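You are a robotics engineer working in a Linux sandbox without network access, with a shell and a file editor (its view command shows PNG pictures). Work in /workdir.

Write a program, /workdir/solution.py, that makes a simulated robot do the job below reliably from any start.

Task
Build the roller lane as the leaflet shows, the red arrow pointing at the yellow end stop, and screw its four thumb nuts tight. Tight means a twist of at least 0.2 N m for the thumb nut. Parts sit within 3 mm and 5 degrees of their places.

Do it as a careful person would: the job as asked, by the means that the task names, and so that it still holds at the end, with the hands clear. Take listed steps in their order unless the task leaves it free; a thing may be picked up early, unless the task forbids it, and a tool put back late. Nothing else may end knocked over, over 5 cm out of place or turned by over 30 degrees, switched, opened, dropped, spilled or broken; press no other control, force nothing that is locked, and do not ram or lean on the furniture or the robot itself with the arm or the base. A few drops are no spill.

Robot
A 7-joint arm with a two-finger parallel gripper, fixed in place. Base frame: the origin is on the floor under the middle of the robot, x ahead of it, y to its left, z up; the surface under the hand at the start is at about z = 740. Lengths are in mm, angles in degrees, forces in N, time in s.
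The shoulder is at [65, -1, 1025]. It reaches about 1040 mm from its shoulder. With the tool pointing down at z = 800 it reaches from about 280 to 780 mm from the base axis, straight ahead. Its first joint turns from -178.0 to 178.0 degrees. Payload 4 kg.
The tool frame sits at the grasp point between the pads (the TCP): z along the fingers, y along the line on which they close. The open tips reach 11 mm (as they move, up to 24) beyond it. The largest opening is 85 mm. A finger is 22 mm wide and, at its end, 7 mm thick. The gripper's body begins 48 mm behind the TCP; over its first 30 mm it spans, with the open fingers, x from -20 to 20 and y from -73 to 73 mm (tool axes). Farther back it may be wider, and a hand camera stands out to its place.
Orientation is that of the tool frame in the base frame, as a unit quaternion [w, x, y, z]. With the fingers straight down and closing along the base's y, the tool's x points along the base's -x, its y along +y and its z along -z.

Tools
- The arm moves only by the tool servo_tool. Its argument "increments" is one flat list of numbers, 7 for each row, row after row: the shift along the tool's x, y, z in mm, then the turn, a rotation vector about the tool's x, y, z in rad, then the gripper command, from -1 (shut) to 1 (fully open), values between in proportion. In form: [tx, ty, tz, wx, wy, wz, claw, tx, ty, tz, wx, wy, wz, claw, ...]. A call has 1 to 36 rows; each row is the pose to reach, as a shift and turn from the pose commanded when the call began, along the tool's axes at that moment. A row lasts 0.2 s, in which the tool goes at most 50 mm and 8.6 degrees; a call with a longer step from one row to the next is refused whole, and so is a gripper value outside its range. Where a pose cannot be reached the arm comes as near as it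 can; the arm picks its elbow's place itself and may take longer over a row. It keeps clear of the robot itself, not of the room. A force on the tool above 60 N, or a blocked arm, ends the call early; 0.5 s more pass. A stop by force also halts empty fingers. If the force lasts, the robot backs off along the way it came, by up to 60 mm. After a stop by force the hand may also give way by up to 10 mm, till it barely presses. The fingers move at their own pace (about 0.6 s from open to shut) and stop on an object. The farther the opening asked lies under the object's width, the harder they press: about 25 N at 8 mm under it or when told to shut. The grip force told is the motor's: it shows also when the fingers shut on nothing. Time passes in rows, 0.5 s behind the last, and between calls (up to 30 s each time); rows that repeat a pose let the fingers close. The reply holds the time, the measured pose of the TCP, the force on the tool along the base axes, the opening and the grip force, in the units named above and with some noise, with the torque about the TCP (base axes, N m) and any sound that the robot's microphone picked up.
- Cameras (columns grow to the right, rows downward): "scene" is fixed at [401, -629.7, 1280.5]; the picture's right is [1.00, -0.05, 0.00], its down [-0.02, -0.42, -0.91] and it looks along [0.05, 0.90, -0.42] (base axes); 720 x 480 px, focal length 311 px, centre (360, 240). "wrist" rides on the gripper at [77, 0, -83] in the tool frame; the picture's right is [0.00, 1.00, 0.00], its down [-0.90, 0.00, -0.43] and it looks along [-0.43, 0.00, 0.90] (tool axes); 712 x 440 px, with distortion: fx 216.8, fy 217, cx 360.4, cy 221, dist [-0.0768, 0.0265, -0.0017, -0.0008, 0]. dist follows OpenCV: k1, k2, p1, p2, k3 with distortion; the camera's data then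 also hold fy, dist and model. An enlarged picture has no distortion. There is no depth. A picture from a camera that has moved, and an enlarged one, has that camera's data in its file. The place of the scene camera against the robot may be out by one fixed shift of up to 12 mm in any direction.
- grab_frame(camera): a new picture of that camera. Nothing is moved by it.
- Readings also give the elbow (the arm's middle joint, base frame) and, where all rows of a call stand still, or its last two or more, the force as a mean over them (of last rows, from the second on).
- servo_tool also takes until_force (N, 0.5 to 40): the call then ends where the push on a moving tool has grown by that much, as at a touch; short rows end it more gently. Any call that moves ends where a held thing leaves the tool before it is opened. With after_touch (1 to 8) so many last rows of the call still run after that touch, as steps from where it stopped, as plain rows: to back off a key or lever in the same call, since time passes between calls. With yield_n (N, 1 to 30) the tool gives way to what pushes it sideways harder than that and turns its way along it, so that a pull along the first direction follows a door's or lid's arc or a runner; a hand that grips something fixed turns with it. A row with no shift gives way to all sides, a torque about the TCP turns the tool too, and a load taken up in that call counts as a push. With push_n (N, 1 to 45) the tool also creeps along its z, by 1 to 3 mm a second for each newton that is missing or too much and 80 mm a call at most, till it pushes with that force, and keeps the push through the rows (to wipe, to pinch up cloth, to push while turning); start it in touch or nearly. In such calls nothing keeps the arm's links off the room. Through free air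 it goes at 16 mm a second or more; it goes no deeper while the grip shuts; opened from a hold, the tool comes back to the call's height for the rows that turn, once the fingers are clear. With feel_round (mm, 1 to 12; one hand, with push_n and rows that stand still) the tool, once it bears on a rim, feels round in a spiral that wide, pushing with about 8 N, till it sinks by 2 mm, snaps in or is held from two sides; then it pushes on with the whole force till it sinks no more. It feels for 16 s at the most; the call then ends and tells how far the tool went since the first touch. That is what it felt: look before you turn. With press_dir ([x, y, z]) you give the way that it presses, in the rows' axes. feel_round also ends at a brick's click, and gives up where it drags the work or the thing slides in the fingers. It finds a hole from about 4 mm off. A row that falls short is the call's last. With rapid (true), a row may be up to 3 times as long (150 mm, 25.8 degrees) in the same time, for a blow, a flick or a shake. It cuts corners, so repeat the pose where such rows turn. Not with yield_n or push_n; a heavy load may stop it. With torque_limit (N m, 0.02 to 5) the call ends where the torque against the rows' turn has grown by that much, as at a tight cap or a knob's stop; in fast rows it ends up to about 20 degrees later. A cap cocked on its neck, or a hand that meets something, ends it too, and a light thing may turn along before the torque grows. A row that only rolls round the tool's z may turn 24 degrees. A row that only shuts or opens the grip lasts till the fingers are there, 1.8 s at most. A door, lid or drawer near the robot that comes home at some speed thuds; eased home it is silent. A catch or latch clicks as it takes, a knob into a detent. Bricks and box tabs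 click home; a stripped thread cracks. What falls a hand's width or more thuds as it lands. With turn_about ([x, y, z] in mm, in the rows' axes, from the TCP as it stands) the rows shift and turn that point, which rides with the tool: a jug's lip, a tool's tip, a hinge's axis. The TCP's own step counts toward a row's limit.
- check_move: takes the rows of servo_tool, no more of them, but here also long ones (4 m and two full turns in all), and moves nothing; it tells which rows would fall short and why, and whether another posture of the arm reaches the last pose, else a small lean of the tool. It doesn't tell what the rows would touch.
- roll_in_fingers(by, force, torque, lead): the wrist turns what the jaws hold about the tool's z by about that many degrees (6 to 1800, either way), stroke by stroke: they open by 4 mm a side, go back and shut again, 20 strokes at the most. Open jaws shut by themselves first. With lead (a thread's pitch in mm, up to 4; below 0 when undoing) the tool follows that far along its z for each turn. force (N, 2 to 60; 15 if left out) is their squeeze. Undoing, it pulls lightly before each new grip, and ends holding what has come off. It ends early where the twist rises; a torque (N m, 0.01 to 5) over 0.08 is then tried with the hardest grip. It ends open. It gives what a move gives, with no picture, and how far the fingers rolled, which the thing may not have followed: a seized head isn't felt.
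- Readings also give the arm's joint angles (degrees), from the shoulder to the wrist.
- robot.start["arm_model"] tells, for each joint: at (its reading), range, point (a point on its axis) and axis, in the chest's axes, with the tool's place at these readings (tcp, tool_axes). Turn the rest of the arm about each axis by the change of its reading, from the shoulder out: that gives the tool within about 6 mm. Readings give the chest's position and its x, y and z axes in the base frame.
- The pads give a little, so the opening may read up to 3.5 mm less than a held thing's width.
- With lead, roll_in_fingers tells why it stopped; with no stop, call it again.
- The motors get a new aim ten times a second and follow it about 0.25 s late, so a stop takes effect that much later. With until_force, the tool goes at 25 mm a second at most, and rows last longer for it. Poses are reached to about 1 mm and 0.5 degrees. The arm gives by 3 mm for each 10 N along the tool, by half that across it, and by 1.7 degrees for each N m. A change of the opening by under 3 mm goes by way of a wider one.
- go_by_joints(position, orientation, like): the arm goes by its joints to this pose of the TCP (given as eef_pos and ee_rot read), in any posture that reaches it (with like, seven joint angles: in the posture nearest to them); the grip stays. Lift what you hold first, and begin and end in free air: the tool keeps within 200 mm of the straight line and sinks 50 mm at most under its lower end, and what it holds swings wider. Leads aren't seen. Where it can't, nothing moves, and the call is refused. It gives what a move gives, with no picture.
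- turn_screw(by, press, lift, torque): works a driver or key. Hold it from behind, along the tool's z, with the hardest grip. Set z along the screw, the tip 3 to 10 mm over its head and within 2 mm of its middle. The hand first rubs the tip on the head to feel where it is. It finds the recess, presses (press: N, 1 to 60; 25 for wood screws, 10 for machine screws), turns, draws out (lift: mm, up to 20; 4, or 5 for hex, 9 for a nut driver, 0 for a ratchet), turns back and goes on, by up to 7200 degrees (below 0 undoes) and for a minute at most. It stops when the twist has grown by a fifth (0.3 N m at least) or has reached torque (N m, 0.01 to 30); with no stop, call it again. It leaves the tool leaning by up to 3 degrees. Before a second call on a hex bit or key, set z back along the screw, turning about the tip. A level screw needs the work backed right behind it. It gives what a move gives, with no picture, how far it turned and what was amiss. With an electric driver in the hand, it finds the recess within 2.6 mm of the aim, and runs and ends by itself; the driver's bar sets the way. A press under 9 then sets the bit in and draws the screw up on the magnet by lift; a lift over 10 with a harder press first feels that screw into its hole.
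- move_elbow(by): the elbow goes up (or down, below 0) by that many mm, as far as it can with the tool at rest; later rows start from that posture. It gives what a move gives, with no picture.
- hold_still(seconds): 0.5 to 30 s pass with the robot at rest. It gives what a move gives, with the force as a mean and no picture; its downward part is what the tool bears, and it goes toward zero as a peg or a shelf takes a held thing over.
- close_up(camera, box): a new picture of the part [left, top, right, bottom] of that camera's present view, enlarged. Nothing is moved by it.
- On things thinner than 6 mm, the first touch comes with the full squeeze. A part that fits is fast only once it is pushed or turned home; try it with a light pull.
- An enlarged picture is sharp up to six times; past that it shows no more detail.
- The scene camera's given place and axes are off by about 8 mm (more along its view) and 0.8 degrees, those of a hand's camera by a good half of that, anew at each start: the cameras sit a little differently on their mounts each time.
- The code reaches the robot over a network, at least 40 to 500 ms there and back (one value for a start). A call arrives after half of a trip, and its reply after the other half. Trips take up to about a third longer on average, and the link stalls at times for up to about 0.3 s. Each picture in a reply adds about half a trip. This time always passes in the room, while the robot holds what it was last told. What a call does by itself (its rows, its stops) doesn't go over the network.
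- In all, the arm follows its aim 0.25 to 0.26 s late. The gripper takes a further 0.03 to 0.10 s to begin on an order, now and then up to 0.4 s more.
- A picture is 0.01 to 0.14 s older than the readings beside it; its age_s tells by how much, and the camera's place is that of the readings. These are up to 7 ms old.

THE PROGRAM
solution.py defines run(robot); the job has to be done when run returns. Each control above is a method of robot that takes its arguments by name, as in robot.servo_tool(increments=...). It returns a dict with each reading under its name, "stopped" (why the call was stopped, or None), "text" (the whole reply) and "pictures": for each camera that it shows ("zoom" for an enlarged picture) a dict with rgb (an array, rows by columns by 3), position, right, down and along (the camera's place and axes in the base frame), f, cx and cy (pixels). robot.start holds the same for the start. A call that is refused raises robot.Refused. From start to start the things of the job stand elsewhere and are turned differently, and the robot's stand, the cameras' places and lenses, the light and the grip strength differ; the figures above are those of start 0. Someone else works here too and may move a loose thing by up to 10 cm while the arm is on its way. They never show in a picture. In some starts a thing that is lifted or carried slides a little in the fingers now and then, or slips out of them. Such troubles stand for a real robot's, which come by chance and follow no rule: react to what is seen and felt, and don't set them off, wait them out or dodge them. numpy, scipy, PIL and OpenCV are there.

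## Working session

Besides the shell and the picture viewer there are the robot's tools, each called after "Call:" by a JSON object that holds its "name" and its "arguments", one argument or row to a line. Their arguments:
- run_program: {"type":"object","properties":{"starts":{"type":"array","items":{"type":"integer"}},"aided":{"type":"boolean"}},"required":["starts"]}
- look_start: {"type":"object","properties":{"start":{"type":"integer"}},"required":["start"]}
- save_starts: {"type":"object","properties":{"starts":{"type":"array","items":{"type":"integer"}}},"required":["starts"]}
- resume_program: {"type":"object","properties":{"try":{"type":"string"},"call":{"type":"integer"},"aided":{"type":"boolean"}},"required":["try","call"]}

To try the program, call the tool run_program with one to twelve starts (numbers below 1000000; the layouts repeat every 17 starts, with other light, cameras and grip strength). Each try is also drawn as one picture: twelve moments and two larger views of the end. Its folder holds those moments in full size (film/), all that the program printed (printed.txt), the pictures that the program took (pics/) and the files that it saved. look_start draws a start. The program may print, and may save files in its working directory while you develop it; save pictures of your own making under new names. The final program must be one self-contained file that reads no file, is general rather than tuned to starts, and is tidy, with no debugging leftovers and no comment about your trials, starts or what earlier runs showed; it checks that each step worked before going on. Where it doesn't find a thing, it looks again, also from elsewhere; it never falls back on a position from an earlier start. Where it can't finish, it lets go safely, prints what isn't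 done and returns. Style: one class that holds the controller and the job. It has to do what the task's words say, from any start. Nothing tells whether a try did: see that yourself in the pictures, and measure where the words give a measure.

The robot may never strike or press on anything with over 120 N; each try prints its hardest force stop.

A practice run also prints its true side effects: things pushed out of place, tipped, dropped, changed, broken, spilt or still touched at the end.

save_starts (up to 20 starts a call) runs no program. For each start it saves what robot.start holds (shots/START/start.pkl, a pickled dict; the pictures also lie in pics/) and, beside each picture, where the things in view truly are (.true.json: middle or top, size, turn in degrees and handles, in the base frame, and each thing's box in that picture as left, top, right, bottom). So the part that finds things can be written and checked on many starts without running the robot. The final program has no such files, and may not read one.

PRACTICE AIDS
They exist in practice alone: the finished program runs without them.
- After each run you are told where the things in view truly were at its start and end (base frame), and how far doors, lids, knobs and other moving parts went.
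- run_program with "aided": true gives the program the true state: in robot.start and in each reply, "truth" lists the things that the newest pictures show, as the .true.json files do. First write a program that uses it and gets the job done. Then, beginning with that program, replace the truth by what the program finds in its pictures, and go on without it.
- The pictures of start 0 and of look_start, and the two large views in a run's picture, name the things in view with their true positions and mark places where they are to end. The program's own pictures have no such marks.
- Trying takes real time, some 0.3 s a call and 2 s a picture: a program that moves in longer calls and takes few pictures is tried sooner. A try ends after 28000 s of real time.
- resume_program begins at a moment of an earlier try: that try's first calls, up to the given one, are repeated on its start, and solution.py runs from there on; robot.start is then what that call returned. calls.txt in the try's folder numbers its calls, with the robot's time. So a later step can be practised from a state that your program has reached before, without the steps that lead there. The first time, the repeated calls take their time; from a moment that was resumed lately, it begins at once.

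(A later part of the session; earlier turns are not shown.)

```bash
cd /workdir; sed -n 1,400p vis.py
```

```text
"""Builds the roller lane. Lengths are in mm, angles in degrees, poses are 4 x 4 matrices."""
from itertools import product
from types import SimpleNamespace as Record

import cv2
import numpy as np
from scipy.spatial import ConvexHull
from scipy.spatial.transform import Rotation

inv, norm = np.linalg.inv, np.linalg.norm
cv2.setNumThreads(1)


# ------------------------------------------------------------------ poses and solids

def pose(x=0.0, y=0.0, z=0.0, about_x=0.0, about_y=0.0, about_z=0.0):
    """A shift and a rotation vector as a pose; arrays give a stack of poses."""
    shift, turn = (np.stack(np.broadcast_arrays(*v), -1) for v in ((x, y, z), (about_x, about_y, about_z)))
    T = np.tile(np.eye(4), (shift + turn).shape[:-1] + (1, 1))
    T[..., :3, :3] = Rotation.from_rotvec(np.radians(turn, dtype=float)).as_matrix()
    T[..., :3, 3] = shift
    return T


def unpose(T):
    return np.r_[T[:3, 3], np.degrees(Rotation.from_matrix(T[:3, :3]).as_rotvec())]


def carry(T, points):
    return points @ np.ascontiguousarray(np.swapaxes(T[..., :3, :3], -1, -2)) + T[..., None, :3, 3]


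def heading(v):
    return np.degrees(np.arctan2(v[1], v[0]))


def level(T):
    """The pose without its tilt."""
    return pose(*T[:3, 3], about_z=heading(T[:, 0]))


def grid(*axes):
    return np.stack(np.meshgrid(*axes, indexing='ij'), -1).reshape(-1, len(axes)).astype(float)


def span(half, step):
    count = int(np.ceil(half / step))
    return np.linspace(-half, half, 2 * count + 1)


def circle(radius, z, count=12):
    a = np.arange(count) * 2 * np.pi / count
    return np.c_[radius * np.cos(a), radius * np.sin(a), np.full(count, z)]


def ramp(x, low, high):
    return np.clip((x - low) / (high - low), 0, 1)


def solid(x, y, z, axis=None):
    """A box, or the cylinder along that axis inside it; a lone number is a half width."""
    ends = np.array([(-r, r) if np.isscalar(r) else sorted(r) for r in (x, y, z)], float)
    return ends.mean(1), np.diff(ends)[:, 0] / 2, axis


def turned(solids, T):
    """The solids shifted, and turned by right angles."""
    axes = abs(T[:3, :3]).round()
    return [(carry(T, middle[None])[0], axes @ half, axis if axis is None else axes[:, axis].argmax())
            for middle, half, axis in solids]


def distance(solids, points, limit=5.0):
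    """How far the points are from the nearest solid, up to the limit; below 0 inside."""
    flat = np.ascontiguousarray(points.reshape(-1, 3).T, np.float32)
    low, high = flat.min(1, initial=np.inf), flat.max(1, initial=-np.inf)
    nearest = np.full(flat.shape[1], limit, np.float32)
    for middle, half, axis in solids:
        if (middle + half + limit > low).all() and (middle - half - limit < high).all():
            q = abs(flat - middle[:, None].astype(np.float32))
            if axis is not None:
                q[axis - 1], q[axis - 2] = np.hypot(q[axis - 1], q[axis - 2]), -1000
            q -= half[:, None].astype(np.float32)
            nearest = np.minimum(nearest, norm(np.maximum(q, 0), axis=0) + np.minimum(q.max(0), 0))
    return nearest.reshape(points.shape[:-1])


def corners_of(thing, margin):
    """The corners of the boxes round the thing's solids, or round its drawing, widened by the margin."""
    solids = thing.solids or [solid(thing.radius, thing.radius, (0, thing.drawing[0, 2]))]
    return np.vstack([middle + (half + (margin, margin, 0)) * grid(*[(-1, 1)] * 3) for middle, half, _ in solids])


def stroke(a, b, step):
    """Points and tangents along a straight edge."""
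    count = max(2, round(step * np.sqrt(norm(b - a))))
    along = (np.arange(count)[:, None] + 0.5) / count
    return np.c_[a + along * (b - a), np.tile((b - a) / norm(b - a), (count, 1))]


def ring(middle, radius, axis, step):
    """Points and tangents along a round edge."""
    out = np.roll(circle(1, 0, round(7 * step * np.sqrt(radius))), axis + 1, 1)
    return np.c_[middle + radius * out, np.cross(np.eye(3)[axis], out)]


def outline(model, eye, step):
    """The model's edges and contours for an eye at that place in the model's own frame."""
    edges = [ring(np.array(middle, float), radius, 2, step) for middle, radius in model.holes]
    edges += [stroke(a, b, step) for a, b in zip(model.drawing, np.roll(model.drawing, 1, 0))]
    for i, (middle, half, axis) in enumerate(model.solids):
        if axis is None:
            corners = middle + half * grid(*[(-1, 1)] * 3)
            own = [stroke(corners[k], corners[k + bit], step)
                   for bit in (1, 2, 4) for k in range(8) if not k & bit]
        else:
            along, radius = np.eye(3)[axis], half[axis - 1]
            ends = [middle + side * half[axis] * along for side in (-1, 1)]
            out = (eye - middle) * (1 - along)
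            lean = min(radius / max(norm(out), 1e-6), 1)
            own = [ring(end, radius, axis, step) for end in ends]
            for side in (-1, 1) if lean < 1 else ():
                rim = lean * (lean * out + side * np.sqrt(1 - lean ** 2) * np.cross(along, out))
                own.append(stroke(ends[0] + rim, ends[1] + rim, step))
        own = np.vstack(own)
        others = model.solids[:i] + model.solids[i + 1:]
        edges.append(own[distance(others, own[:, :3]) > 0.05])
    return np.vstack(edges)


# ------------------------------------------------------------------ the things

def model(solids, colour=None, inside=None, around=(), holes=(), drawing=(), step=1.5, turns=180, lean=0, **more):
    """Shape and look of a thing: points that show its colour, and groups of points that don't."""
    return Record(solids=solids, colour=colour, inside=inside, around=around, holes=holes,
                  drawing=np.array(drawing, float), step=step, turns=turns, lean=lean, **more)


def bar(length, width, z, gap):
    """Probe points on and around a slender thing."""
    along = np.linspace(-1, 1, 13) * (length - 3)
    around = [grid(along[1::2], [side * (width + gap)], [z]) for side in (-1, 1)]
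    around.append(grid([-length - 2 * gap - 2, length + 2 * gap + 2], [-0.7 * width, 0.7 * width], [z]))
    return dict(inside=grid(along, [-0.4 * width, 0.4 * width], [z]), around=around)


def plate(height, colour, pads):
    solids = [solid(66, 3, (0, height)), solid(66, 11, (0, 4)), solid(85, 3, (25, 35))]
    solids += [solid((29 * side, 53 * side), 6, (50, 66)) for side in pads]
    inside = np.vstack([grid(span(62, 21), [0], [height - 1]), grid([-81, -72, 72, 81], [0], [33]),
                        grid([-62, 0, 62], [-8, 8], [3]), grid([-15, 15], [0], [20])])
    return model(solids, colour, inside, [circle(110, 20)], rests=[0], radius=85, width=6, tips=height - 22,
                 form='plate')


def flat_plate(upright):
    """The plate on its face, with its foot towards -y; it leans, as the foot is wider than the top."""
    half, tab = upright.solids[0][1][2], 30 - upright.solids[0][1][2]
    inside = np.vstack([grid(span(62, 31), span(half - 3, half), [0]), grid([-81, -72, 72, 81], [tab], [0])])
    around = [grid(span(60, 30), [-half - 10], [0]), grid(span(60, 30), [half + 7], [0]),
              grid([-78, 78], [tab - 14, tab + 13], [0]), grid([-93, 93], [tab], [0])]
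    solids = turned(upright.solids, pose(y=-half, about_x=-90))
    corners = corners_of(model(solids), 0)
    lean = min(heading((y + half - 4, z + 11)) for _, y, z in corners if y > 0)
    return model(solids, upright.colour, inside, around, rests=[8], radius=85, width=2 * half, tips=-5,
                 form='on side', ridge=solids[1], turns=360, lean=lean)


def roller(colour):
    solids = [solid(64, 14, 14, 0), solid(67.5, 12, 12, 0), solid(85, 4, 4, 0)]
    return model(solids, colour, **bar(64, 14, 0, 5), step=1.5, rests=[20, 14], radius=85, width=28, tips=-8,
                 form='roller')


def strip(width, height, colour, tips):
    holes = [((x, 0, height), 4.5) for x in (-143, 143)]
    probes = bar(155, width / 2, height / 2, 7)
    probes['inside'] = probes['inside'] * (0.88, 1, 1)
    probes['inside'] = np.vstack([probes['inside'], grid([-152, 152], [-4, 4], [height / 2])])
    return model([solid(155, width / 2, (0, height))], colour, **probes, holes=holes, step=2,
                 rests=[12, 0], radius=155, width=width, tips=tips, form='strip')


def strip_on_edge(upright):
    _, (length, height, width), _ = upright.solids[0]
    ridge = solid(length, width, height)
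    return model([ridge], upright.colour, **bar(length, width, 0, 9), step=2, rests=[height], radius=length,
                 width=2 * width, tips=3 - height, form='on side', ridge=ridge)


def sleeve(solids, hole, colour, width, tips):
    middle, (radius, _, half), _ = solids[0]
    top = middle[2] + half
    inside = np.vstack([circle((radius + hole) / 2, top - 0.5), circle(radius - 3, middle[2] - half + 3, 4)])
    around = [circle(radius + 8, top / 2)] + [circle(0.7, top, 3)] * (colour == 'white')
    return model(solids, colour, inside, around, holes=[((0, 0, top), hole)], step=2.5, rests=[0], radius=0,
                 width=width, tips=tips, form='sleeve', turns=1)


def lying_sleeve(upright):
    """The spacer or nut on its side, with its lower end towards -x."""
    middle, (radius, _, half), _ = upright.solids[0]
    return model(turned(upright.solids, pose(-middle[2], about_y=90)), upright.colour, **bar(half + 1, radius, 0, 5),
                 step=2.5, rests=[radius], radius=half, width=upright.width, tips=2 - radius, form='lying',
                 turns=180 * len(upright.solids))


def upturned_nut(upright):
    """The nut with its brass boss on top."""
    return model(turned(upright.solids, pose(z=16, about_x=180)), 'red', circle(10.8, 11),
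                 [circle(21, 6), circle(5.5, 16)], holes=[((0, 0, 16), 3.6)], step=2.5, rests=[0], radius=0,
                 width=upright.width, tips=2, form='sleeve', turns=1)


PARTS = {
    'end stop': plate(70, 'yellow', (-1, 1)),
    'entry plate': plate(39, 'blue', ()),
    'brake roller': roller('orange'),
    'steel roller': roller('steel'),
    'keeper strip': strip(16, 8, 'dark', 1.0),
    'spacer': sleeve([solid(7.75, 7.75, (0, 22), 2)], 4.3, 'white', 16, 6),
    'guide rail': strip(22, 12, 'green', 2),
    'thumb nut': sleeve([solid(13.05, 13.05, (4, 16), 2), solid(8, 8, (0, 4), 2)], 4.55, 'red', 27, 3),
}

GREYS = ('steel', 'dark', 'white')

# The ways in which each part may lie after a fall, the right way first.
LIES = {name: [part] for name, part in PARTS.items()}
for kind, lie in (('end stop', flat_plate), ('entry plate', flat_plate), ('spacer', lying_sleeve),
                  ('thumb nut', lying_sleeve), ('thumb nut', upturned_nut), ('keeper strip', strip_on_edge),
                  ('guide rail', strip_on_edge)):
    LIES[kind].append(lie(PARTS[kind]))

STUDS = [(x, y) for y in (78, -78) for x in (-143, 143)]
TEETH = [(-183.5, -173.4), (-161.6, -121.8), (121.8, 161.6), (173.4, 183.5)]
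TEETH += [(x - 16.2, x + 16.2) for x in (-92, -46, 0, 46, 92)]
ARROW_SHAPE = [(x, y, 6) for x, y in
               ((-25, -5.4), (-25, 5.4), (6, 5.4), (6, 15), (25, 0), (6, -15), (6, -5.4))]
ARROW = model([], 'red', np.r_[grid([-22, -12, -2, 8, 15], [-3, 3], [6]), grid([9], [-9, 9], [6])],
              [grid([-20, -10, 0], [-10, 10], [6]), grid([-29, 20, 29], [-11, 11], [6])],
              drawing=ARROW_SHAPE, step=3, rests=[0], radius=25, width=10, turns=360)
FRAME = model([solid(183.5, 86, (0, 5))]
              + [solid(183.5, (70 * side, 86 * side), (0, 28)) for side in (-1, 1)]
              + [solid(tooth, (70 * side, 86 * side), (28, 40)) for tooth in TEETH for side in (-1, 1)]
              + [solid((x - 3, x + 3), (y - 3, y + 3), (40, 94), 2) for x, y in STUDS],
              drawing=ARROW_SHAPE, step=1)


# The leaflet is a sheet that leans back from its lower edge, with a prop behind it.
LEAN = pose(about_x=-32)
LEAFLET = model([solid(212, (0, 90), (0, 300))], 'white',
                np.r_[grid(span(200, 40), [0], [9]), grid([-200, 200], [0], [30, 55, 80])],
                [grid(span(200, 40), [0], [-12]), grid([-224, 224], [0], [15, 40, 65])])

# The leaflet's steps: each part with its places in the frame, whose x is the way of the arrow.
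STEPS = [
    ('end stop', [pose(167.5, 0, 5, about_z=90)]),
    ('entry plate', [pose(-167.5, 0, 5, about_z=90)]),
    ('brake roller', [pose(x, 0, 32, about_z=90) for x in (-23, 115)]),
    ('steel roller', [pose(x, 0, 32, about_z=90) for x in (-115, -69, 23, 69)]),
    ('keeper strip', [pose(0, y, 40) for y in (78, -78)]),
    ('spacer', [pose(x, y, 48) for x, y in STUDS]),
    ('guide rail', [pose(0, y, 70) for y in (78, -78)]),
    ('thumb nut', [pose(x, y, 82) for x, y in STUDS]),
]
STUD_TIP, THREAD_START, THREAD_END, THREAD_PITCH = 95, 88, 78, 1.0
NUT_TORQUE = 0.3


def assembly(placed):
    """The frame with these parts in their places, as one model."""
    solids = FRAME.solids + [one for name, place in placed for one in turned(PARTS[name].solids, place)]
    return model(solids, drawing=ARROW_SHAPE, step=1)


# ------------------------------------------------------------------ the arm

SHOULDER, UPPER_ARM, FOREARM, WRIST = np.array([60, 0, 1024.8]), 420.8, 314.3, 309.5
DOWN, UP = pose(about_y=180), np.array([0, 0, 1.0])


def attitude(yaw, pitch=0.0, roll=0.0):
    """The tool pointing down, its camera looking towards yaw."""
    return pose(about_z=yaw) @ pose(about_x=roll) @ pose(about_y=pitch) @ DOWN


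def to_polar(T):
    """Azimuth, radius and height about the shoulder, then yaw, pitch and roll; yaw 0 looks at the robot."""
    out = T[:3, 3] - SHOULDER
    azimuth = heading(out)
    facing = pose(about_z=-azimuth - 180) @ T @ DOWN
    yaw, roll, pitch = Rotation.from_matrix(facing[:3, :3]).as_euler('ZXY', degrees=True)
    return np.array([azimuth, norm(out[:2]), T[2, 3], yaw, pitch, roll])


def from_polar(azimuth, radius, height, yaw, pitch, roll):
    return pose(*SHOULDER[:2], height, about_z=azimuth) @ pose(radius) @ attitude(yaw + 180, pitch, roll)


def joints_for(T):
    """Joint angles with the elbow straight up, or None out of reach."""
    wrist = T[:3, 3] - WRIST * T[:3, 2] - SHOULDER
    far = norm(wrist)
    if not UPPER_ARM - FOREARM < far < UPPER_ARM + FOREARM:
        return None
    elbow = np.degrees(np.arccos((far ** 2 - UPPER_ARM ** 2 - FOREARM ** 2) / (2 * UPPER_ARM * FOREARM)))
    lift = np.degrees(np.arctan2(norm(wrist[:2]), wrist[2])
                      - np.arccos((far ** 2 + UPPER_ARM ** 2 - FOREARM ** 2) / (2 * far * UPPER_ARM)))
    rest = pose(about_y=-lift - elbow) @ pose(about_z=-heading(wrist)) @ T @ pose(about_z=180)
    a, b, c = Rotation.from_matrix(rest[:3, :3]).as_euler('ZYZ', degrees=True)
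    return np.array([heading(wrist), lift, 0, elbow, -a, b, -c])


def strain(T):
    """A cost that grows as the pose nears the arm's limits."""
    joints = joints_for(T)
    if joints is None:
        return 1000.0
    elbow, twist, bend, roll = abs(joints[3:])
    over = np.maximum([-10 - joints[1], 30 - elbow, 3 * (elbow - 138), (twist - 60) / 3, bend - 105, 14 - bend,
                       (roll - 110) / 2], 0)
    return float((over ** 2).sum() / 5 + roll / 60)


def reach(opening):
    """How far the fingertips stand beyond the TCP."""
    return np.sqrt(57.15 ** 2 - (opening / 2 - 4.9) ** 2) - 32


def hand(opening):
    """The gripper and its camera in the tool frame."""
    gap, tip = opening / 2, reach(opening)
    solids = [solid(22, 45, (-80, -48)), solid(46, 46, (-320, -75), 2), solid((30, 100), 46, (-125, -88))]
    for side in (-1, 1):
        solids += [solid(11, (side * gap, side * (gap + 7)), (tip - 40, tip)),
                   solid(11, (side * gap, side * (gap + 14)), (tip - 45, tip - 14)),
                   solid(19, (side * gap, side * (gap + 31)), (tip - 60, tip - 41)),
                   solid(19, (side * gap, side * (44 + gap * 0.7)), (-80, tip - 54)),
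                   solid(19, (side * gap, side * (60 + gap * 0.3)), (-80, tip - 70))]
    return model(solids)


def skin(thing, step):
    """Points all over the thing's solids."""
    points = []
    for middle, half, axis in thing.solids:
        cloud = middle + grid(*[span(h, max(step, h / 3)) for h in half])
        points.append(cloud[abs(distance([(middle, half, axis)], cloud) + 1.5) < 1.6])
    return np.vstack(points)


def grasp(thing, turn, pitch, roll, shift):
    """The tool's pose in the part's frame, before and after the closing pads have turned it flat to them.

    A strip is taken off its middle so that one hole stays in view.
    """
    slim = thing.form == 'strip'
    depth = 8 - abs(np.sin(np.radians([pitch, roll]))) @ (11, 18 * slim)
    pivot = pose(z=thing.tips + 8, about_z=turn) @ pose(shift - 46 * slim)
    tool = pose(z=-depth, about_y=pitch) @ DOWN @ pose(z=-reach(thing.width))
    return pivot @ pose(about_x=roll) @ tool, pivot @ tool


def corner_grasp(lie):
    """A slanting grasp on a spacer or nut, and the quarter turn about its lower edge that the grasp allows."""
    low = corners_of(lie, 0).min(0)
    edge = pose(low[0], 0, low[2])
    tool = edge @ pose(10.4, 0, 8.4, about_y=38) @ attitude(180) @ pose(z=-reach(lie.width))
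    return tool, edge @ pose(about_y=-90) @ inv(edge)


def tipping_pull(lie, at):
    """Poses of the shut hand whose tip, pressed on the part's ridge, pulls the ridge over its foot."""
    middle, half, _ = lie.ridge
    top = level(at @ pose(*middle + half * (0, 1, 1)))
    tips = top @ pose(y=np.linspace(0, -26, 14), about_x=3 + heading(half[:0:-1]) / 2) @ pose(y=-6)
    return min((tips @ attitude(yaw) @ pose(z=-reach(0)) for yaw in (90, -90)), key=lambda pull: strain(pull[0]))


# ------------------------------------------------------------------ pictures

def project(view, points):
    c = carry(inv(view.pose).astype(np.float32), np.asarray(points, np.float32))
    return view.f * c[..., :2] / np.maximum(c[..., 2:], 1) + view.centre


def lookup(image, pixels):
    """The image's values at these pixels, 0 outside it."""
    flat = pixels.reshape(-1, 2).astype(np.float32)
    padded = np.pad(flat, ((0, 1024 - len(flat) % 1024), (0, 0))).reshape(-1, 1024, 2)
    values = cv2.remap(image, padded, None, cv2.INTER_LINEAR)
    return values.reshape((-1,) + image.shape[2:])[:len(flat)].reshape(pixels.shape[:-1] + image.shape[2:])


def cut_out(view, points):
    """The part of the picture around the points."""
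    pixels = project(view, points)
    low = np.clip(pixels.min(0) - 16, 0, view.size - 16).astype(int)
    high = np.clip(pixels.max(0) + 16, low + 16, view.size).astype(int)
```

```bash
cd /workdir; sed -n 400,790p vis.py; cat dbg.py; cat res.py
```

```text
    high = np.clip(pixels.max(0) + 16, low + 16, view.size).astype(int)
    return Record(**vars(view) | dict(rgb=view.rgb[low[1]:high[1], low[0]:high[0]], size=high - low,
                                      centre=view.centre - low.astype(np.float32), maps={}))


def logarithm(view):
    return np.log(view.rgb.astype(np.float32) + 8)


def mat_colour(views):
    """The bluest of the common colours, which is that of the bench mat, as a logarithm."""
    logs = np.vstack([cv2.blur(logarithm(view), (5, 5)).reshape(-1, 3)[::23].copy() for view in views])
    logs = logs[(logs[:, 1] > 3.6) & (logs[:, 1] < 5.3)]
    tints = logs[:, ::2] - logs[:, 1:2]
    counts, a, b = np.histogram2d(*tints.T, 40, [[-0.8, 0.4], [-0.6, 0.6]])
    counts = cv2.GaussianBlur(counts, (0, 0), 1)
    peaks = np.argwhere((counts == cv2.dilate(counts, np.ones((3, 3)))) & (counts >= 0.15 * counts.max()))
    i, j = max(peaks, key=lambda peak: peak[1] - peak[0])
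    return np.median(logs[(abs(tints - (a[i], b[j]) - 0.015) < 0.05).all(1)], 0)


def colour_map(view, colour):
    """How well each pixel fits the colour, from 0 to 1; the mat gives the white balance."""
    if colour not in view.maps:
        r, light, b = cv2.split(cv2.GaussianBlur(logarithm(view), (0, 0), 0.7) - view.mat)
        a, b = r - light - 0.13, b - light + 0.14
        vivid, hue, cold = np.hypot(a, b), np.degrees(np.arctan2(b, a)), (b - a) / np.sqrt(2)

        def tint(middle, half, least):
            return ramp(abs((hue - middle + 180) % 360 - 180), half + 8, half) * ramp(vivid, 0.7 * least, least)

        def grey(least, most):
            return (ramp(cold, 0.14, 0.07) * ramp(vivid, 0.32, 0.2)
                    * ramp(light, least - 0.25, least) * ramp(light, most + 0.25, most))

        view.maps[colour] = {
            'red': lambda: tint(-2, 18, 0.45),
            'orange': lambda: tint(-48, 14, 1.0),
            'yellow': lambda: tint(-82, 10, 0.55),
            'green': lambda: tint(-150, 25, 0.35),
            'blue': lambda: tint(128, 25, 0.42),
            'mat': lambda: tint(133, 30, 0.11) * ramp(vivid, 0.42, 0.3),
            'steel': lambda: grey(-0.6, 3),
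            'dark': lambda: grey(-1.1, 0.3),
            'white': lambda: grey(0.45, 3),
        }[colour]().astype(np.float32)
    return view.maps[colour]


def bare_mat(views, table):
    """Where the pictures show the mat, as a map of 10 mm squares round the robot."""
    spots = grid(span(1200, 10), span(1200, 10), [table])
    mat = np.max([lookup(colour_map(view, 'mat'), project(view, spots)) for view in views], 0)
    return mat.reshape(241, 241) > 0.6


def room_on(bare, points):
    """How far the bare mat reaches around each point."""
    room = 10 * cv2.distanceTransform(bare.astype(np.uint8), cv2.DIST_L2, 3)
    return lookup(room, points[..., 1::-1] / 10 + 120)


def find_bench(views, table):
    """The bench's outline as half planes, from the largest stretch of mat in the pictures."""
    mat = cv2.morphologyEx(bare_mat(views, table).astype(np.uint8), cv2.MORPH_OPEN, np.ones((4, 4)))
    patches = cv2.connectedComponents(cv2.dilate(mat, np.ones((9, 9))))[1] * mat
    if not patches.any():
        return np.array([[0, 0, -100.0]])
    return ConvexHull(10 * np.argwhere(patches == np.bincount(patches.ravel())[1:].argmax() + 1) - 1200).equations


def off_bench(bench, spots):
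    """How far the spots lie outside the bench; below 0 on it."""
    return (spots[..., :2] @ bench[:, :2].T + bench[:, 2]).max(-1)


def colour_share(view, colour, poses, points):
    pixels = project(view, carry(poses.astype(np.float32), points.astype(np.float32)))
    return lookup(colour_map(view, colour), pixels).mean(-1)


def colour_score(view, thing, poses):
    """How much of the thing's colour lies on it and not around it, for each pose."""
    around = np.array([colour_share(view, thing.colour, poses, points) for points in thing.around])
    return colour_share(view, thing.colour, poses, thing.inside) - (around.max(0) + around.mean(0)) / 2


def edge_strength(view, pixels, normals, blur):
    """The contrast across edges with these normals, from 0 to 1."""
    blur = 2 ** max(-0.5, round(2 * np.log2(blur)) / 2)
    if blur not in view.maps:
        rgb = view.rgb.astype(np.float32)
        smooth = cv2.GaussianBlur(rgb, (0, 0), blur)
        gain = np.float32(2.5 * max(blur, 1.5) / 8) / (cv2.GaussianBlur(rgb, (0, 0), 4 * blur + 4) + 25)
        gx, gy = gain * cv2.Sobel(smooth, -1, 1, 0), gain * cv2.Sobel(smooth, -1, 0, 1)
        view.maps[blur] = np.dstack([(gx * gx).mean(2), (gx * gy).mean(2), (gy * gy).mean(2)])
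    xx, xy, yy = np.moveaxis(lookup(view.maps[blur], pixels), -1, 0)
    nx, ny = normals[..., 0], normals[..., 1]
    across = np.clip(nx * nx * xx + 2 * nx * ny * xy + ny * ny * yy, 0, xx + yy)
    contrast = np.maximum(np.sqrt(across) - np.sqrt(xx + yy - across), 0)
    return contrast / (contrast + 0.12)


def seen_edges(view, thing, at):
    """Points of the thing's edges that the picture shows, their normals in it, and its pixels per mm."""
    eye = (inv(at) @ view.pose)[:3, 3]
    edges = outline(thing, eye, thing.step)
    pixels = project(view, carry(at, edges[:, :3]))
    along = project(view, carry(at, edges[:, :3] + edges[:, 3:])) - pixels
    length = norm(along, axis=1)
    keep = (pixels > 4).all(1) & (pixels < view.size - 5).all(1) & (length > 0.2 * np.median(length))
    points, normals = edges[keep, :3], along[keep, ::-1] * (1, -1) / length[keep, None]
    rays = points[:, None] + np.geomspace(0.004, 0.9, 48)[:, None] * (eye - points)[:, None]
    for other, where in [(thing, at), *view.hiding]:
        free = distance(other.solids, carry(inv(where) @ at, rays)).min(1, initial=np.inf) > -0.15
        points, normals, rays = points[free], normals[free], rays[free]
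    return points, normals, view.f / norm(eye)


def sights_of(views, thing, at):
    """The pictures that show some of the thing, each with the edges it shows."""
    sights = [(view, *seen_edges(view, thing, at)) for view in views]
    return [sight for sight in sights if len(sight[1]) >= 12]


def edge_score(sights, poses, blur, most=200):
    """How well the thing's edges lie on those of the pictures, for each pose."""
    score = np.zeros(len(poses))
    for view, points, normals, scale in sights:
        few = slice(None, None, len(points) // most + 1)
        pixels = project(view, carry(poses.astype(np.float32), points[few].astype(np.float32)))
        score += edge_strength(view, pixels, normals[few].astype(np.float32), blur * scale).mean(1) / len(sights)
    return score


def search_edges(views, thing, at, offsets, pivot=None, blur=1.2, most=3):
    """The few distinct poses, among these offsets about the pivot, whose edges lie best on the pictures'."""
    pivot = at if pivot is None else pivot
    poses = pivot @ pose(*offsets.T) @ (inv(pivot) @ at)
    sights = sights_of(views, thing, at)
    if not sights:
        return [at]
    score = edge_score(sights, poses, blur) - 0.02 * norm(offsets / (abs(offsets).max(0) + 1e-9), axis=1)
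    marks, found = np.hstack([project(view, carry(poses, points[::len(points) // 20 + 1])) / scale
                              for view, points, _, scale in sights]), []
    while len(found) < most and score.max() > -1:
        k = score.argmax()
        found.append(poses[k])
        score[norm(marks - marks[k], axis=2).mean(1) < 2.5 * blur] = -1
    return found


def fit_edges(views, thing, at, slack, pivot=None, mount_slack=(0,) * 6):
    """Moves the thing till its edges lie on those of the pictures.

    slack says how far it may be off along and about the pivot's axes, mount_slack the same of the camera.
    Returns its pose, the mean contrast on its edges and the camera's correction.
    """
    pivot = at if pivot is None else pivot
    lever, slack = inv(pivot) @ at, np.r_[slack, mount_slack].astype(float)
    free, offset = np.flatnonzero(slack), np.zeros(12)
    sights = sights_of(views, thing, at)
    if not sights:
        return at, 0.0, np.eye(4)
    nudges, taps = np.vstack([np.zeros(12), 0.1 * np.eye(12)[free]]), np.linspace(-2.5, 2.5, 17)
    for width in np.geomspace(1.3, 0.35, 24):
        places, mounts = (pose(*part.T) for part in np.hsplit(offset + nudges, 2))
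        stiffness = np.diag(0.5 / slack[free] ** 2)
        pull, contrast = -stiffness @ offset[free], []
        for view, points, normals, scale in sights:
            seen_as = view.pose @ inv(view.pose @ mounts) @ pivot @ places @ lever
            pixels = project(view, carry(seen_as, points))
            slope = ((pixels[1:] - pixels[0]) * normals).sum(-1).T / 0.1 / scale
            steps = taps * max(width, 1 / scale)
            probes = pixels[0][:, None] + steps[:, None] * scale * normals[:, None]
            strength = edge_strength(view, probes, normals[:, None], 0.2 * scale)
            weight = strength ** 4 / (1.3 - strength) ** 2 * np.exp(-taps ** 2 / 2)
            miss = weight @ steps / (weight.sum(1) + 1e-9)
            trust = (strength * np.exp(-taps ** 2 / 4)).max(1) ** 2
            stiffness += (slope.T * trust) @ slope
            pull += slope.T @ (trust * miss)
            contrast.append(strength[:, 5:12].max(1))
        offset[free] += np.linalg.solve(stiffness, pull)
    return pivot @ pose(*offset[:6]) @ lever, float(np.concatenate(contrast).mean()), pose(*offset[6:])


def silhouette(view, things):
    """1 where the picture shows one of the things, else 0."""
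    mask = np.zeros(view.size[::-1], np.float32)
    for thing, at in things:
        for pixels in project(view, carry(at, corners_of(thing, 0))).reshape(-1, 8, 2):
            cv2.fillConvexPoly(mask, cv2.convexHull(pixels.clip(-9999, 9999).astype(np.int32)), 1)
    return mask


def candidates(view, thing, cells, known=(), most=8):
    """Poses in these 20 mm cells at which the picture shows the thing's colour and shape, with scores."""
    step = 4 if thing.radius > 30 else 2.5
    image = colour_map(view, thing.colour) * (1 - silhouette(view, known))
    spots = (cells[:, None] + grid(*[np.arange(-10, 10, step)] * 2, thing.rests[:1])).reshape(-1, 3)
    core = thing.inside[np.argsort(norm(thing.inside[:, :2], axis=1))[:4]]
    spots = spots[sum(lookup(image, project(view, spots + point)) for point in core) > 1.2]
    if not len(spots):
        return []
    turn = np.clip(np.degrees(14 / max(thing.radius, 1)), 4, 15)
    turns = np.arange(0, thing.turns, turn)
    scores = np.array([colour_score(view, thing, pose(*spots.T, 0, 0, angle)) for angle in turns])
    best, angles = scores.max(0), turns[scores.argmax(0)]
    found = []
    while len(found) < most and best.max() > 0.2:
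        k = best.argmax()
        at = pose(*spots[k], 0, 0, angles[k])
        closer = at @ pose(*grid(span(step, step / 3), span(step, step / 3), [0], [0], [0],
                                 span(turn * bool(thing.radius), turn / 4)).T)
        score = colour_score(view, thing, closer)
        top = score > score.max() - 0.02
        at = at @ pose(*np.mean([unpose(inv(at) @ T) for T in closer[top]], 0))
        found.append((float(score.max()), at))
        best[covers(thing, at, spots)] = 0
    return found


def gap_to(things, points, limit=50.0):
    """How far each point is from the nearest of the things, up to the limit."""
    return np.min([np.full(points.shape[:-1], limit)]
                  + [distance(thing.solids, carry(inv(at), points), limit) for thing, at in things], 0)


def overlaps(thing, at, things):
    """Whether much of the thing at that pose would lie inside one of those others."""
    return (gap_to(things, carry(at, thing.inside * (0.6, 0.5, 1))) < 3).mean() > 0.4


def covers(thing, at, points):
    """Whether another such thing at these points would overlap the one at that pose."""
    q = carry(inv(at), points)
    return np.hypot(np.maximum(abs(q[..., 0]) - 1.5 * thing.radius, 0), q[..., 1]) < 16


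def at_height(view, at, z):
    """The pose moved along the camera's line of sight to that height."""
    eye, at = view.pose[:3, 3], at.copy()
    at[:3, 3] = eye + (at[:3, 3] - eye) * (z - eye[2]) / (at[2, 3] - eye[2])
    return at


def verdict(views, thing, at, contrast, resting):
    """How well the pictures bear out a thing at that pose."""
    colour = float(np.mean([colour_score(view, thing, at) for view in views]))
    return Record(thing=thing, at=at, contrast=contrast, colour=colour, score=contrast + 0.15 * colour, resting=resting)


def locate(views, thing, at, table, along, across, turn, blur=1.2):
    """The exact resting pose of a thing that the first picture shows about there, with its contrast and colour.

    A long thing is sought so many mm along and across itself and so many degrees round.
    """
    step, long = 1.5 * blur, bool(thing.radius)
    offsets = grid(span(along if long else across, step), span(across, step), [0], [0], [0],
                   span(turn * long, 60 * step / max(thing.radius, 1)))
    found = []
    for rest in thing.rests:
        start = level(at_height(views[0], at, table + rest))
        for guess in search_edges(views, thing, start @ pose(about_x=-thing.lean), offsets, start, blur, 2):
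            fit, contrast, _ = fit_edges(views, thing, guess, [2, 2, 0, 0, 0, long], level(guess))
            found.append(verdict(views, thing, fit, contrast, resting=True))
    return max(found, key=lambda f: f.score)


def hidden(camera, thing, at, things):
    """The share of the thing that those others hide from a camera at that pose."""
    points = carry(at, thing.inside)[:, None]
    rays = points + np.linspace(0, 0.9, 56)[:, None] * (camera[:3, 3] - points)
    return (gap_to(things, rays, 3.0).min(1) < 2).mean()


def in_sight(view, thing, at):
    pixels = project(view, carry(at, thing.inside))
    return ((pixels > 0) & (pixels < view.size)).all() and hidden(view.pose, thing, at, view.hiding) < 0.3


def witnesses(view, views, thing, at):
    """Cut-outs of the thing from this picture and from the two sharpest that were taken elsewhere."""
    chosen = [view]
    for other in sorted(views, key=lambda v: norm(v.pose[:3, 3] - at[:3, 3]) ** 1.5 / v.f):
        if len(chosen) < 3 and all(other.tool is not v.tool for v in chosen) and in_sight(other, thing, at):
            chosen.append(other)
    return [cut_out(v, carry(at, corners_of(thing, 20 + thing.radius / 2))) for v in chosen]


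def sightings(views, thing, cells, known, wanted):
    """Where the pictures show such a thing beside the known ones, the likeliest first."""
    guesses = []
    for view in views:
        guesses += [(colour, at, view) for colour, at in candidates(view, thing, cells, known)
                    if colour > 0.3 and in_sight(view, thing, at)]
        view.maps.clear()
    tried, found = [], []
    for colour, at, view in sorted(guesses, key=lambda guess: -guess[0]):
        if sum(seen.score > 0.95 for seen in found) >= wanted:
            break
        if sum(weight * covers(thing, other, at[None, :3, 3])[0] for other, weight in tried) < 3:
            seen = locate(witnesses(view, views, thing, at), thing, at, cells[0, 2], 40, 6, 4, 1.6)
            seen.score += 0.3 * colour
            tried.append((at, 1 + 2 * (seen.score > 0.9)))
            rivals = [other for other in found if covers(thing, other.at, seen.at[None, :3, 3])[0]]
            if all(seen.score > other.score for other in rivals):
                found = [other for other in found if not any(other is rival for rival in rivals)] + [seen]
    return sorted(found, key=lambda seen: -seen.score)


def likeness(views, thing, at, poses, blur):
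    """How well the thing's edges and colour fit the pictures, for each of these poses near the given one."""
    colour = np.mean([colour_score(view, thing, poses) for view in views], 0)
    return edge_score(sights_of(views, thing, at), poses, blur, 60) + 0.3 * colour


def hunches(view, thing, around, half, known, most=8):
    """Rough poses, up to so far from a spot on the table, where the picture may show the thing at some height."""
    step, eye = 4 if thing.radius > 30 else 2.5, view.pose[:3, 3]
    spots = around + grid(span(half, step), span(half, step), [thing.rests[-1], thing.rests[-1] + 40])
    image = colour_map(view, thing.colour) * (1 - silhouette(view, known))
    core = thing.inside[np.argsort(norm(thing.inside[:, :2], axis=1))[:4]]
    spots = spots[sum(lookup(image, project(view, spots + point)) for point in core) > 1.2]
    if not len(spots):
        return []
    turns = np.arange(0, thing.turns, np.clip(np.degrees(14 / max(thing.radius, 1)), 4, 15))
    whole = [Record(**vars(view) | dict(hiding=[]))]
    scores = np.array([likeness(whole, thing, pose(*around, 0, 0, turn), pose(*spots.T, 0, 0, turn), 0.6 * step)
                       for turn in turns])
    best, found = scores.max(0), []
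    while len(found) < most and best.max() > 0.25:
        k = best.argmax()
        found.append(pose(*spots[k], 0, 0, turns[scores[:, k].argmax()]))
        level = eye + (spots - eye) * (spots[k, 2] - eye[2]) / (spots[:, 2:] - eye[2])
        best[covers(thing, found[-1], level)] = 0
    return found


def home_in(views, thing, at, table):
    """The exact pose of a thing that the first picture shows about there, at any height and somewhat tilted."""
    chance, tilt = np.random.default_rng(0), np.clip(1200 / max(thing.radius, 1), 0, 25)
    may_lean = thing.form not in ('roller', 'lying')
    spread = np.array([3 + thing.radius / 8, 4, 3, 22 * may_lean, tilt, tilt / 3 * bool(thing.radius)])
    poses = np.array([at_height(views[0], at, table + thing.rests[-1] + z) for z in range(0, 100, 4)])
    for share in np.geomspace(1, 0.12, 7):
        poses = chance.choice(poses, 3000) @ pose(*(chance.normal(size=(3000, 6)) * spread * share).T)
        poses = poses[np.argsort(-likeness(views, thing, at, poses, 0.6 + 2.4 * share))[:int(60 * share)]]
        at = poses[0]
    at, contrast, _ = fit_edges(views, thing, at, [2, 2, 2, 3 * may_lean, 3, bool(thing.radius)])
    if not may_lean:
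        at = at @ pose(about_x=-np.degrees(np.arctan2(at[2, 1], at[2, 2])))
    return verdict(views, thing, at, contrast, resting=False)


def readings(views, lie, at, table):
    """The ways to read a hunch: at any height and tilt, or resting, and either way round."""
    turns = [(0, 0, 0)] + [(0, 0, 180)] * (lie.turns == 360) + list(circle(40, 0, 5)) * (lie is PARTS['thumb nut'])
    free = [home_in(views, lie, at @ pose(0, 0, 0, *turn), table) for turn in turns]
    best = max(free, key=lambda seen: seen.score)
    starts = [level(best.at) @ pose(about_z=turn) for turn in range(0, lie.turns, 180) if best.score > 0.35]
    return free + [locate(views, lie, start, table, 4 + lie.radius / 10, 5, 6) for start in starts]


def possible(seen, known, table):
    """Whether the thing can be there, with the table under it and the known things about.

    A clear sighting counts for more than the place of a loose thing of another colour, which may have been pushed.
    """
    lane = [(thing, at) for thing, at in known if thing.colour is None]
    clear = seen.score > 0.8 or seen.thing.colour not in GREYS and seen.colour > 0.6
    firm = [(thing, at) for thing, at in known if not clear or thing.colour in (None, seen.thing.colour)]
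    points = carry(seen.at, seen.thing.inside)
    if seen.resting and gap_to(lane, points * (1, 1, 0) + (0, 0, table + 2.5)).min() < -2:
        return False
    return seen.at[2, 2] > 0.4 and points[:, 2].min() > table - 2 and not overlaps(seen.thing, seen.at, firm)


def fallen_parts(views, name, around, half, known):
    """Such parts, however they lie, within so far of a spot on the table, the likeliest first."""
    alike = [(thing, at) for thing, at in known if thing is PARTS[name]]
    found, sure = [], []
    for lie in LIES[name]:
        for at in hunches(views[0], lie, around, half, alike, 12 if lie.colour == 'steel' else 5):
            found += readings(views, lie, at, around[2])
    for seen in sorted(found, key=lambda seen: -seen.score - 0.05 * seen.resting):
        if seen.score > 0.58 and possible(seen, known + [(other.thing, other.at) for other in sure], around[2]):
            sure.append(seen)
    return sure


# ---- development hooks
import resource as _rs, pickle as _pk, traceback as _tb, builtins as _b, time as _time
np.set_printoptions(precision=2,suppress=True,linewidth=250)
_LOG=open('log.txt','w');_ST=Record(n=0,me=None,truth=None,depth=0,rolled=[])
def log(*a): _b.print(f"{_ST.me.reply['time'] if _ST.me else 0:.0f}",' '.join(' '.join(str(x) for x in a).split()),file=_LOG,flush=True)
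def print(*a): log('PRINT',*a);_b.print(f"{_ST.me.reply['time']:.0f}",*a)
def _u(T): return unpose(T).round(1)
def _tr(name,near):
    t=_ST.truth
    if not t:return None
    t=[x for x in (t['things'] if isinstance(t,dict) else t) if x['name']==name]
    if not t:return None
    x=min(t,key=lambda x:norm(np.array(x['centre'])-near));return x if norm(np.array(x['centre'])-near)<150 else None
def _mid(thing,at):
    lo=np.min([m-h for m,h,_ in thing.solids],0);hi=np.max([m+h for m,h,_ in thing.solids],0);return carry(at,((lo+hi)/2)[None])[0]
def _err(name,at,axes=None,thing=None):
    c=_mid(thing or PARTS[name],at);x=_tr(name,c)
    if not x:return ''
    return f"TRUE-off {((at if axes is None else axes)[:3,:3].T@(x['centre']-c)).round(1)} tilt {x.get('tilt')}"
class _Rob:
    def __init__(s,r): s._r=r
    def __getattr__(s,k):
        f=getattr(s._r,k)
        if k in('start','Refused'):return f
        def g(**kw):
            o=f(**kw);_ST.n+=1
            if k=='roll_in_fingers':_ST.rolled.append((o.get('fingers rolled'),o.get('strokes')))
            if k=='close_up':_ST.truth=o.get('truth')
            elif o.get('stopped') or 'sound' in o['text'] or 'heard' in o['text']: log('   !',k,o.get('stopped') and o['stopped'][:70],[l for l in o['text'].split('\n') if 'sound' in l or 'heard' in l])
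            return o
        return g
_fe=fit_edges
def fit_edges(views,thing,at,*a,**k):
    r=_fe(views,thing,at,*a,**k);_ST.last=(r[1],_u(inv(at)@r[0]));return r
_lo=locate
def locate(views,thing,at,*a):
    f=_lo(views,thing,at,*a)
    if len(a)==4 and a[1] in(8,40) and a[2]!=5:
        name=[n for n in PARTS if PARTS[n] is thing][0]
        log('  locate',[v.id for v in views],f'{f.contrast:.2f} {f.colour:.2f}',_u(f.at)[[0,1,2,5]],'moved',_u(inv(at)@f.at)[[0,1,2,5]],_err(name,f.at))
    return f
_KNOWN={}
def _watch(me):
    t=_ST.truth
    if not t:return
    for x in (t['things'] if isinstance(t,dict) else t):
        L=_KNOWN.setdefault(x['name'],[]);c=np.array(x['centre'])
        if me.held and norm(c-me.tool[:3,3])<90 and x['name']==me.held.name:continue
        if not any(norm(c-y)<4 for y in L):
            L.append(c)
            if me.frame is not None and me.last_seen is not None:
                q=carry(inv(me.frame),c[None])[0]
                if abs(q[0])>190 or abs(q[1])>90 or x['name']=='lane frame':log('  NEWPOS',x['name'],c,x.get('yaw'),'tilt',x.get('tilt'))
class Dbg(RollerLane):
    def look(s,*a,**k):
        v=super().look(*a,**k);v.id=_ST.n;v.truth_=_ST.truth;_watch(s)
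        d={k:x for k,x in vars(v).items() if k not in('log','maps','rgb','hiding')}
        d.update(jpg=cv2.imencode('.jpg',v.rgb,[1,97,cv2.IMWRITE_JPEG_SAMPLING_FACTOR,cv2.IMWRITE_JPEG_SAMPLING_FACTOR_444])[1],width=s.width,truth=_ST.truth,frame=s.frame,table=s.table,leaflet=s.leaflet,placed=list(s.placed),held=s.held and (s.held.name,s.held.at),fix=s.camera.fix,shift=s.camera.shift,t=s.reply['time'])
        _pk.dump(d,open(f'v{v.id:04d}.pkl','wb'));return v
    def send(s,poses,*a,**k):
        r=None
        try: r=super().send(poses,*a,**k);return r
        finally: log('    mv',len(poses),poses[-1][:3,3].round(1),'miss',_u(inv(poses[-1])@s.tool),r,'F',s.reply['ft_force'],s.reply['moment'],'w',s.width,s.joints.round().astype(int))
    def check_hold(s):
        h=s.held
        try: super().check_hold()
        except Trouble:
            log('  LOST at',_u(s.tool@h.at)[:3],'from',_u(h.origin)[:3],'call',_ST.n);raise
    def dump(s):
        _pk.dump({k:x for k,x in vars(s).items() if k in('camera','mat','table','bench','bare','frame','leaflet','loose','placed','last_seen','opening')},open(f's{_ST.n:04d}.pkl','wb'))
    def study(s,name,spot,half):
        s.dump()
        t=_time.process_time();F=super().study(name,spot,half)
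        log('  study',_ST.n,np.round(spot),half,f'{_time.process_time()-t:.0f}s',*[f"| L{[l is f.thing for l in LIES[name]].index(True)} {f.score:.2f} c{f.colour:.1f} {(f.at[:3,3]-(0,0,s.table)).round()} t{np.degrees(np.arccos(min(f.at[2,2],1))):.0f}{' R'*f.resting} {_err(name,f.at,thing=f.thing)}" for f in F[:2]]);return F
    def clear_spot(s,lie,plan):
        t=_time.process_time();p=super().clear_spot(lie,plan);log('  clear_spot',_u(p)[[0,1,5]],f'grasp {plan.cost:.0f} room {s.want_of_room(lie,p,[(plan.opening,p@plan.hold)]):.0f} {_time.process_time()-t:.0f}s');return p
    def tumble(s,n,lie,at): log('  tumble',_ST.n,f'{s.want_of_room(lie,at):.0f}');super().tumble(n,lie,at)
    def tip_over(s,lie,at): log('  tip_over',_ST.n,f'{s.want_of_room(lie,at):.0f}');super().tip_over(lie,at)
    def jiggle(s,p,h,size):
        log('  jiggle',f'{h:.1f}',size);super().jiggle(p,h,size)
    def load(s):
        r=super().load();log('    load',r.round(2));return r
    def swing(s,g):
        j=s.joints;super().swing(g);log('swing',j.round(),s.joints.round())
    def calibrate(s,a):
        r=super().calibrate(a);x=_tr('lane frame',a[:3,3]);log('calibrate',r,_ST.last[0],_u(s.camera.fix),s.camera.shift,s.frame is not None and _u(s.frame),x and (x['centre'],x['yaw']));return r
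    def find_parts(s,v,*a):
        t=_time.process_time();super().find_parts(v,*a);log('parts',v[0].id,f'{_time.process_time()-t:.0f}s',_rs.getrusage(0).ru_maxrss//1024,{n[:3]:[a[:2,3].round().astype(int).tolist() for a in s.loose[n]] for n in PARTS if s.loose[n]})
    def frame_in_place(s,v):
        r=super().frame_in_place(v);log('  frame_in_place',v.id,r,f'{_ST.last[0]:.2f}',_ST.last[1][[0,1,5]]);return r
    def measure_frame(s):
        f=s.frame;super().measure_frame();x=_tr('lane frame',f[:3,3]);log('measure_frame',_ST.n,f'{_ST.last[0]:.2f}',_u(inv(f)@s.frame)[[0,1,5]],_u(s.frame)[[0,1,5]],x and (x['centre'],x['yaw']))
    def measure_hold(s,*a):
        h=s.held.at;super().measure_hold(*a);d=_u(inv(h)@s.held.at)
        log('  hold',_ST.n,f'{_ST.last[0]:.2f}',('APPLIED',d) if abs(d).max()>.1 else '',_err(s.held.name,s.tool@h),'w',s.width)
    def plan_grasp(s,thing,at,turn=None,fallen=False):
        p=super().plan_grasp(thing,at,turn,fallen)
        if turn is not None or fallen:log('  plan',to_polar(p.tool)[3:].round(),p.opening,f'{p.cost:.0f}')
        return p
    def pick(s,n):
        s.dump();log('PICK',n,'call',_ST.n);super().pick(n)
    def lower(s,place,*a,**k):
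        t=s.reply['time'];super().lower(place,*a,**k);log('  lowered',np.round(a[:1],1),_u(inv(s.frame@place)@s.tool@s.held.at),f"{s.reply['time']-t:.0f}s")
    def roll(s,*a,**k):
        r=super().roll(*a,**k)
        if k:_ST.turns.append(round(r))
        return r
    def screw_on(s,p):
        _ST.turns=[];r=super().screw_on(p);log('  screwed',r,_ST.turns);return r
    def tighten(s,c,t,m):
        r=super().tighten(c,t,m);log('  tighten',t,r,_ST.rolled);_ST.rolled=[];return r
    def inspect(s,n,p):
        n0=_ST.n
        try: r=super().inspect(n,p)
        finally: log('  seen',_ST.n,_ST.n-n0,f'{_ST.last[0]:.2f}',_err(n,s.frame@p))
        if not s.sits(n,p,r) or PARTS[n].form=='plate':log('   off',_u(inv(s.frame@p)@r))
        return r
    def withdraw(s):
        super().withdraw();log('END',_ST.n,_rs.getrusage(0).ru_maxrss//1024,f'cpu {_time.process_time():.0f}')

def run(robot):
    me=_ST.me=Dbg(_Rob(robot))
    try: me.build()
    except Exception: log(_tb.format_exc());raise
# res.py RUN CALL 'code' : solution.py that revives the controller's state and runs the code
import sys,os,glob,pickle,base64,zlib,subprocess
subprocess.run('./mk.sh');sys.path.insert(0,'/workdir')
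from lane import *
import vt
r,n,code=sys.argv[1],int(sys.argv[2]),sys.argv[3]
S=sorted(f for f in glob.glob(f'runs/{r}/s[0-9]*.pkl') if int(f[-8:-4])<=n)
if not S:
    class R: start=pickle.load(open('/workdir/shots/6/start.pkl','rb'));Refused=KeyError
    me=RollerLane(R);I=vt.ids(r);k=[i for i in range(1,len(I)-1) if I[i]-I[i-1]>=2 and I[i+1]-I[i]>=2][0]
    V=[vt.lv(r,n) for n in I[:k]];L=vt.lv(r,I[-1]);me.camera.fix,me.camera.shift,me.frame,me.table,me.mat=L.fix,L.shift,L.frame,L.table,L.mat
    me.camera.mount=inv(V[0].tool)@V[0].told
    for v in V:v.mat=L.mat
    me.bench=find_bench(V[:-6][::3],740);me.take_stock(V)
    S=[f'runs/{r}/s0000.pkl'];pickle.dump({k:x for k,x in vars(me).items() if k in('camera','mat','table','bench','bare','frame','leaflet','loose','placed','last_seen','opening')},open(S[0],'wb'))
blob=base64.b64encode(zlib.compress(open(S[-1],'rb').read())).decode()
open('solution.py','a').write(f'''
def run(robot):
    import base64,zlib
    class R(_Rob): start=robot.hold_still(seconds=0.5)|dict(pictures=robot.grab_frame(camera='wrist')['pictures'])
    me=_ST.me=Dbg(R(robot));cam=me.camera;_ST.n={n}+2
    vars(me).update(_pk.loads(zlib.decompress(base64.b64decode({blob!r}))));cam.fix,cam.shift=me.camera.fix,me.camera.shift;me.camera=cam
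    def forget(name,spot): me.loose[name]=[a for a in me.loose[name] if norm(a[:2,3]-spot)>30]
    try: exec({code!r},globals()|locals())
    except Exception: log(_tb.format_exc());raise
''')
```

```bash
cd /workdir; grep -n "screwed\|tighten\|PRINT\|LOST" runs/026_start141/log.txt | cut -c1-160; tail -5 runs/026_start141/printed.txt; ls runs/026_start141 | grep -v "^v\|^s0"
```

```text
155:360 LOST at [417.4 301.1 824.4] from [684.2 24.1 760. ] call 168
157:360 PRINT the steel roller slipped out of the fingers
183:427 PRINT the fingers did not get the steel roller
202:471 PRINT the fingers did not get the steel roller
220:512 PRINT the fingers did not get the steel roller
239:557 PRINT the fingers did not get the steel roller
364:876 LOST at [518. 194.7 825.2] from [ 775.8 -101.7 754. ] call 381
366:876 PRINT the steel roller slipped out of the fingers
561:1349 PRINT the fingers did not get the spacer
818:1942 tighten 0.3 True [(31.0, 2)]
823:1957 tighten 0.4 False [(45.0, 1)]
825:1959 screwed True [220, 220, 220, 220, 220, 220, 220, 220, 220, 218, 10]
891:2238 tighten 0.3 False [(360.0, 5)]
893:2240 screwed False [220, 220, 220, 220, 220, 220, 220, 220, 220, 207, 8]
894:2240 PRINT Stopped: the thumb nut could not be fitted. Not done: thumb nut, thumb nut, thumb nut.
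512 the fingers did not get the steel roller
557 the fingers did not get the steel roller
876 the steel roller slipped out of the fingers
1349 the fingers did not get the spacer
2240 Stopped: the thumb nut could not be fitted. Not done: thumb nut, thumb nut, thumb nut.
calls.txt
film
film.png
log.txt
pics
printed.txt
solution.py
```

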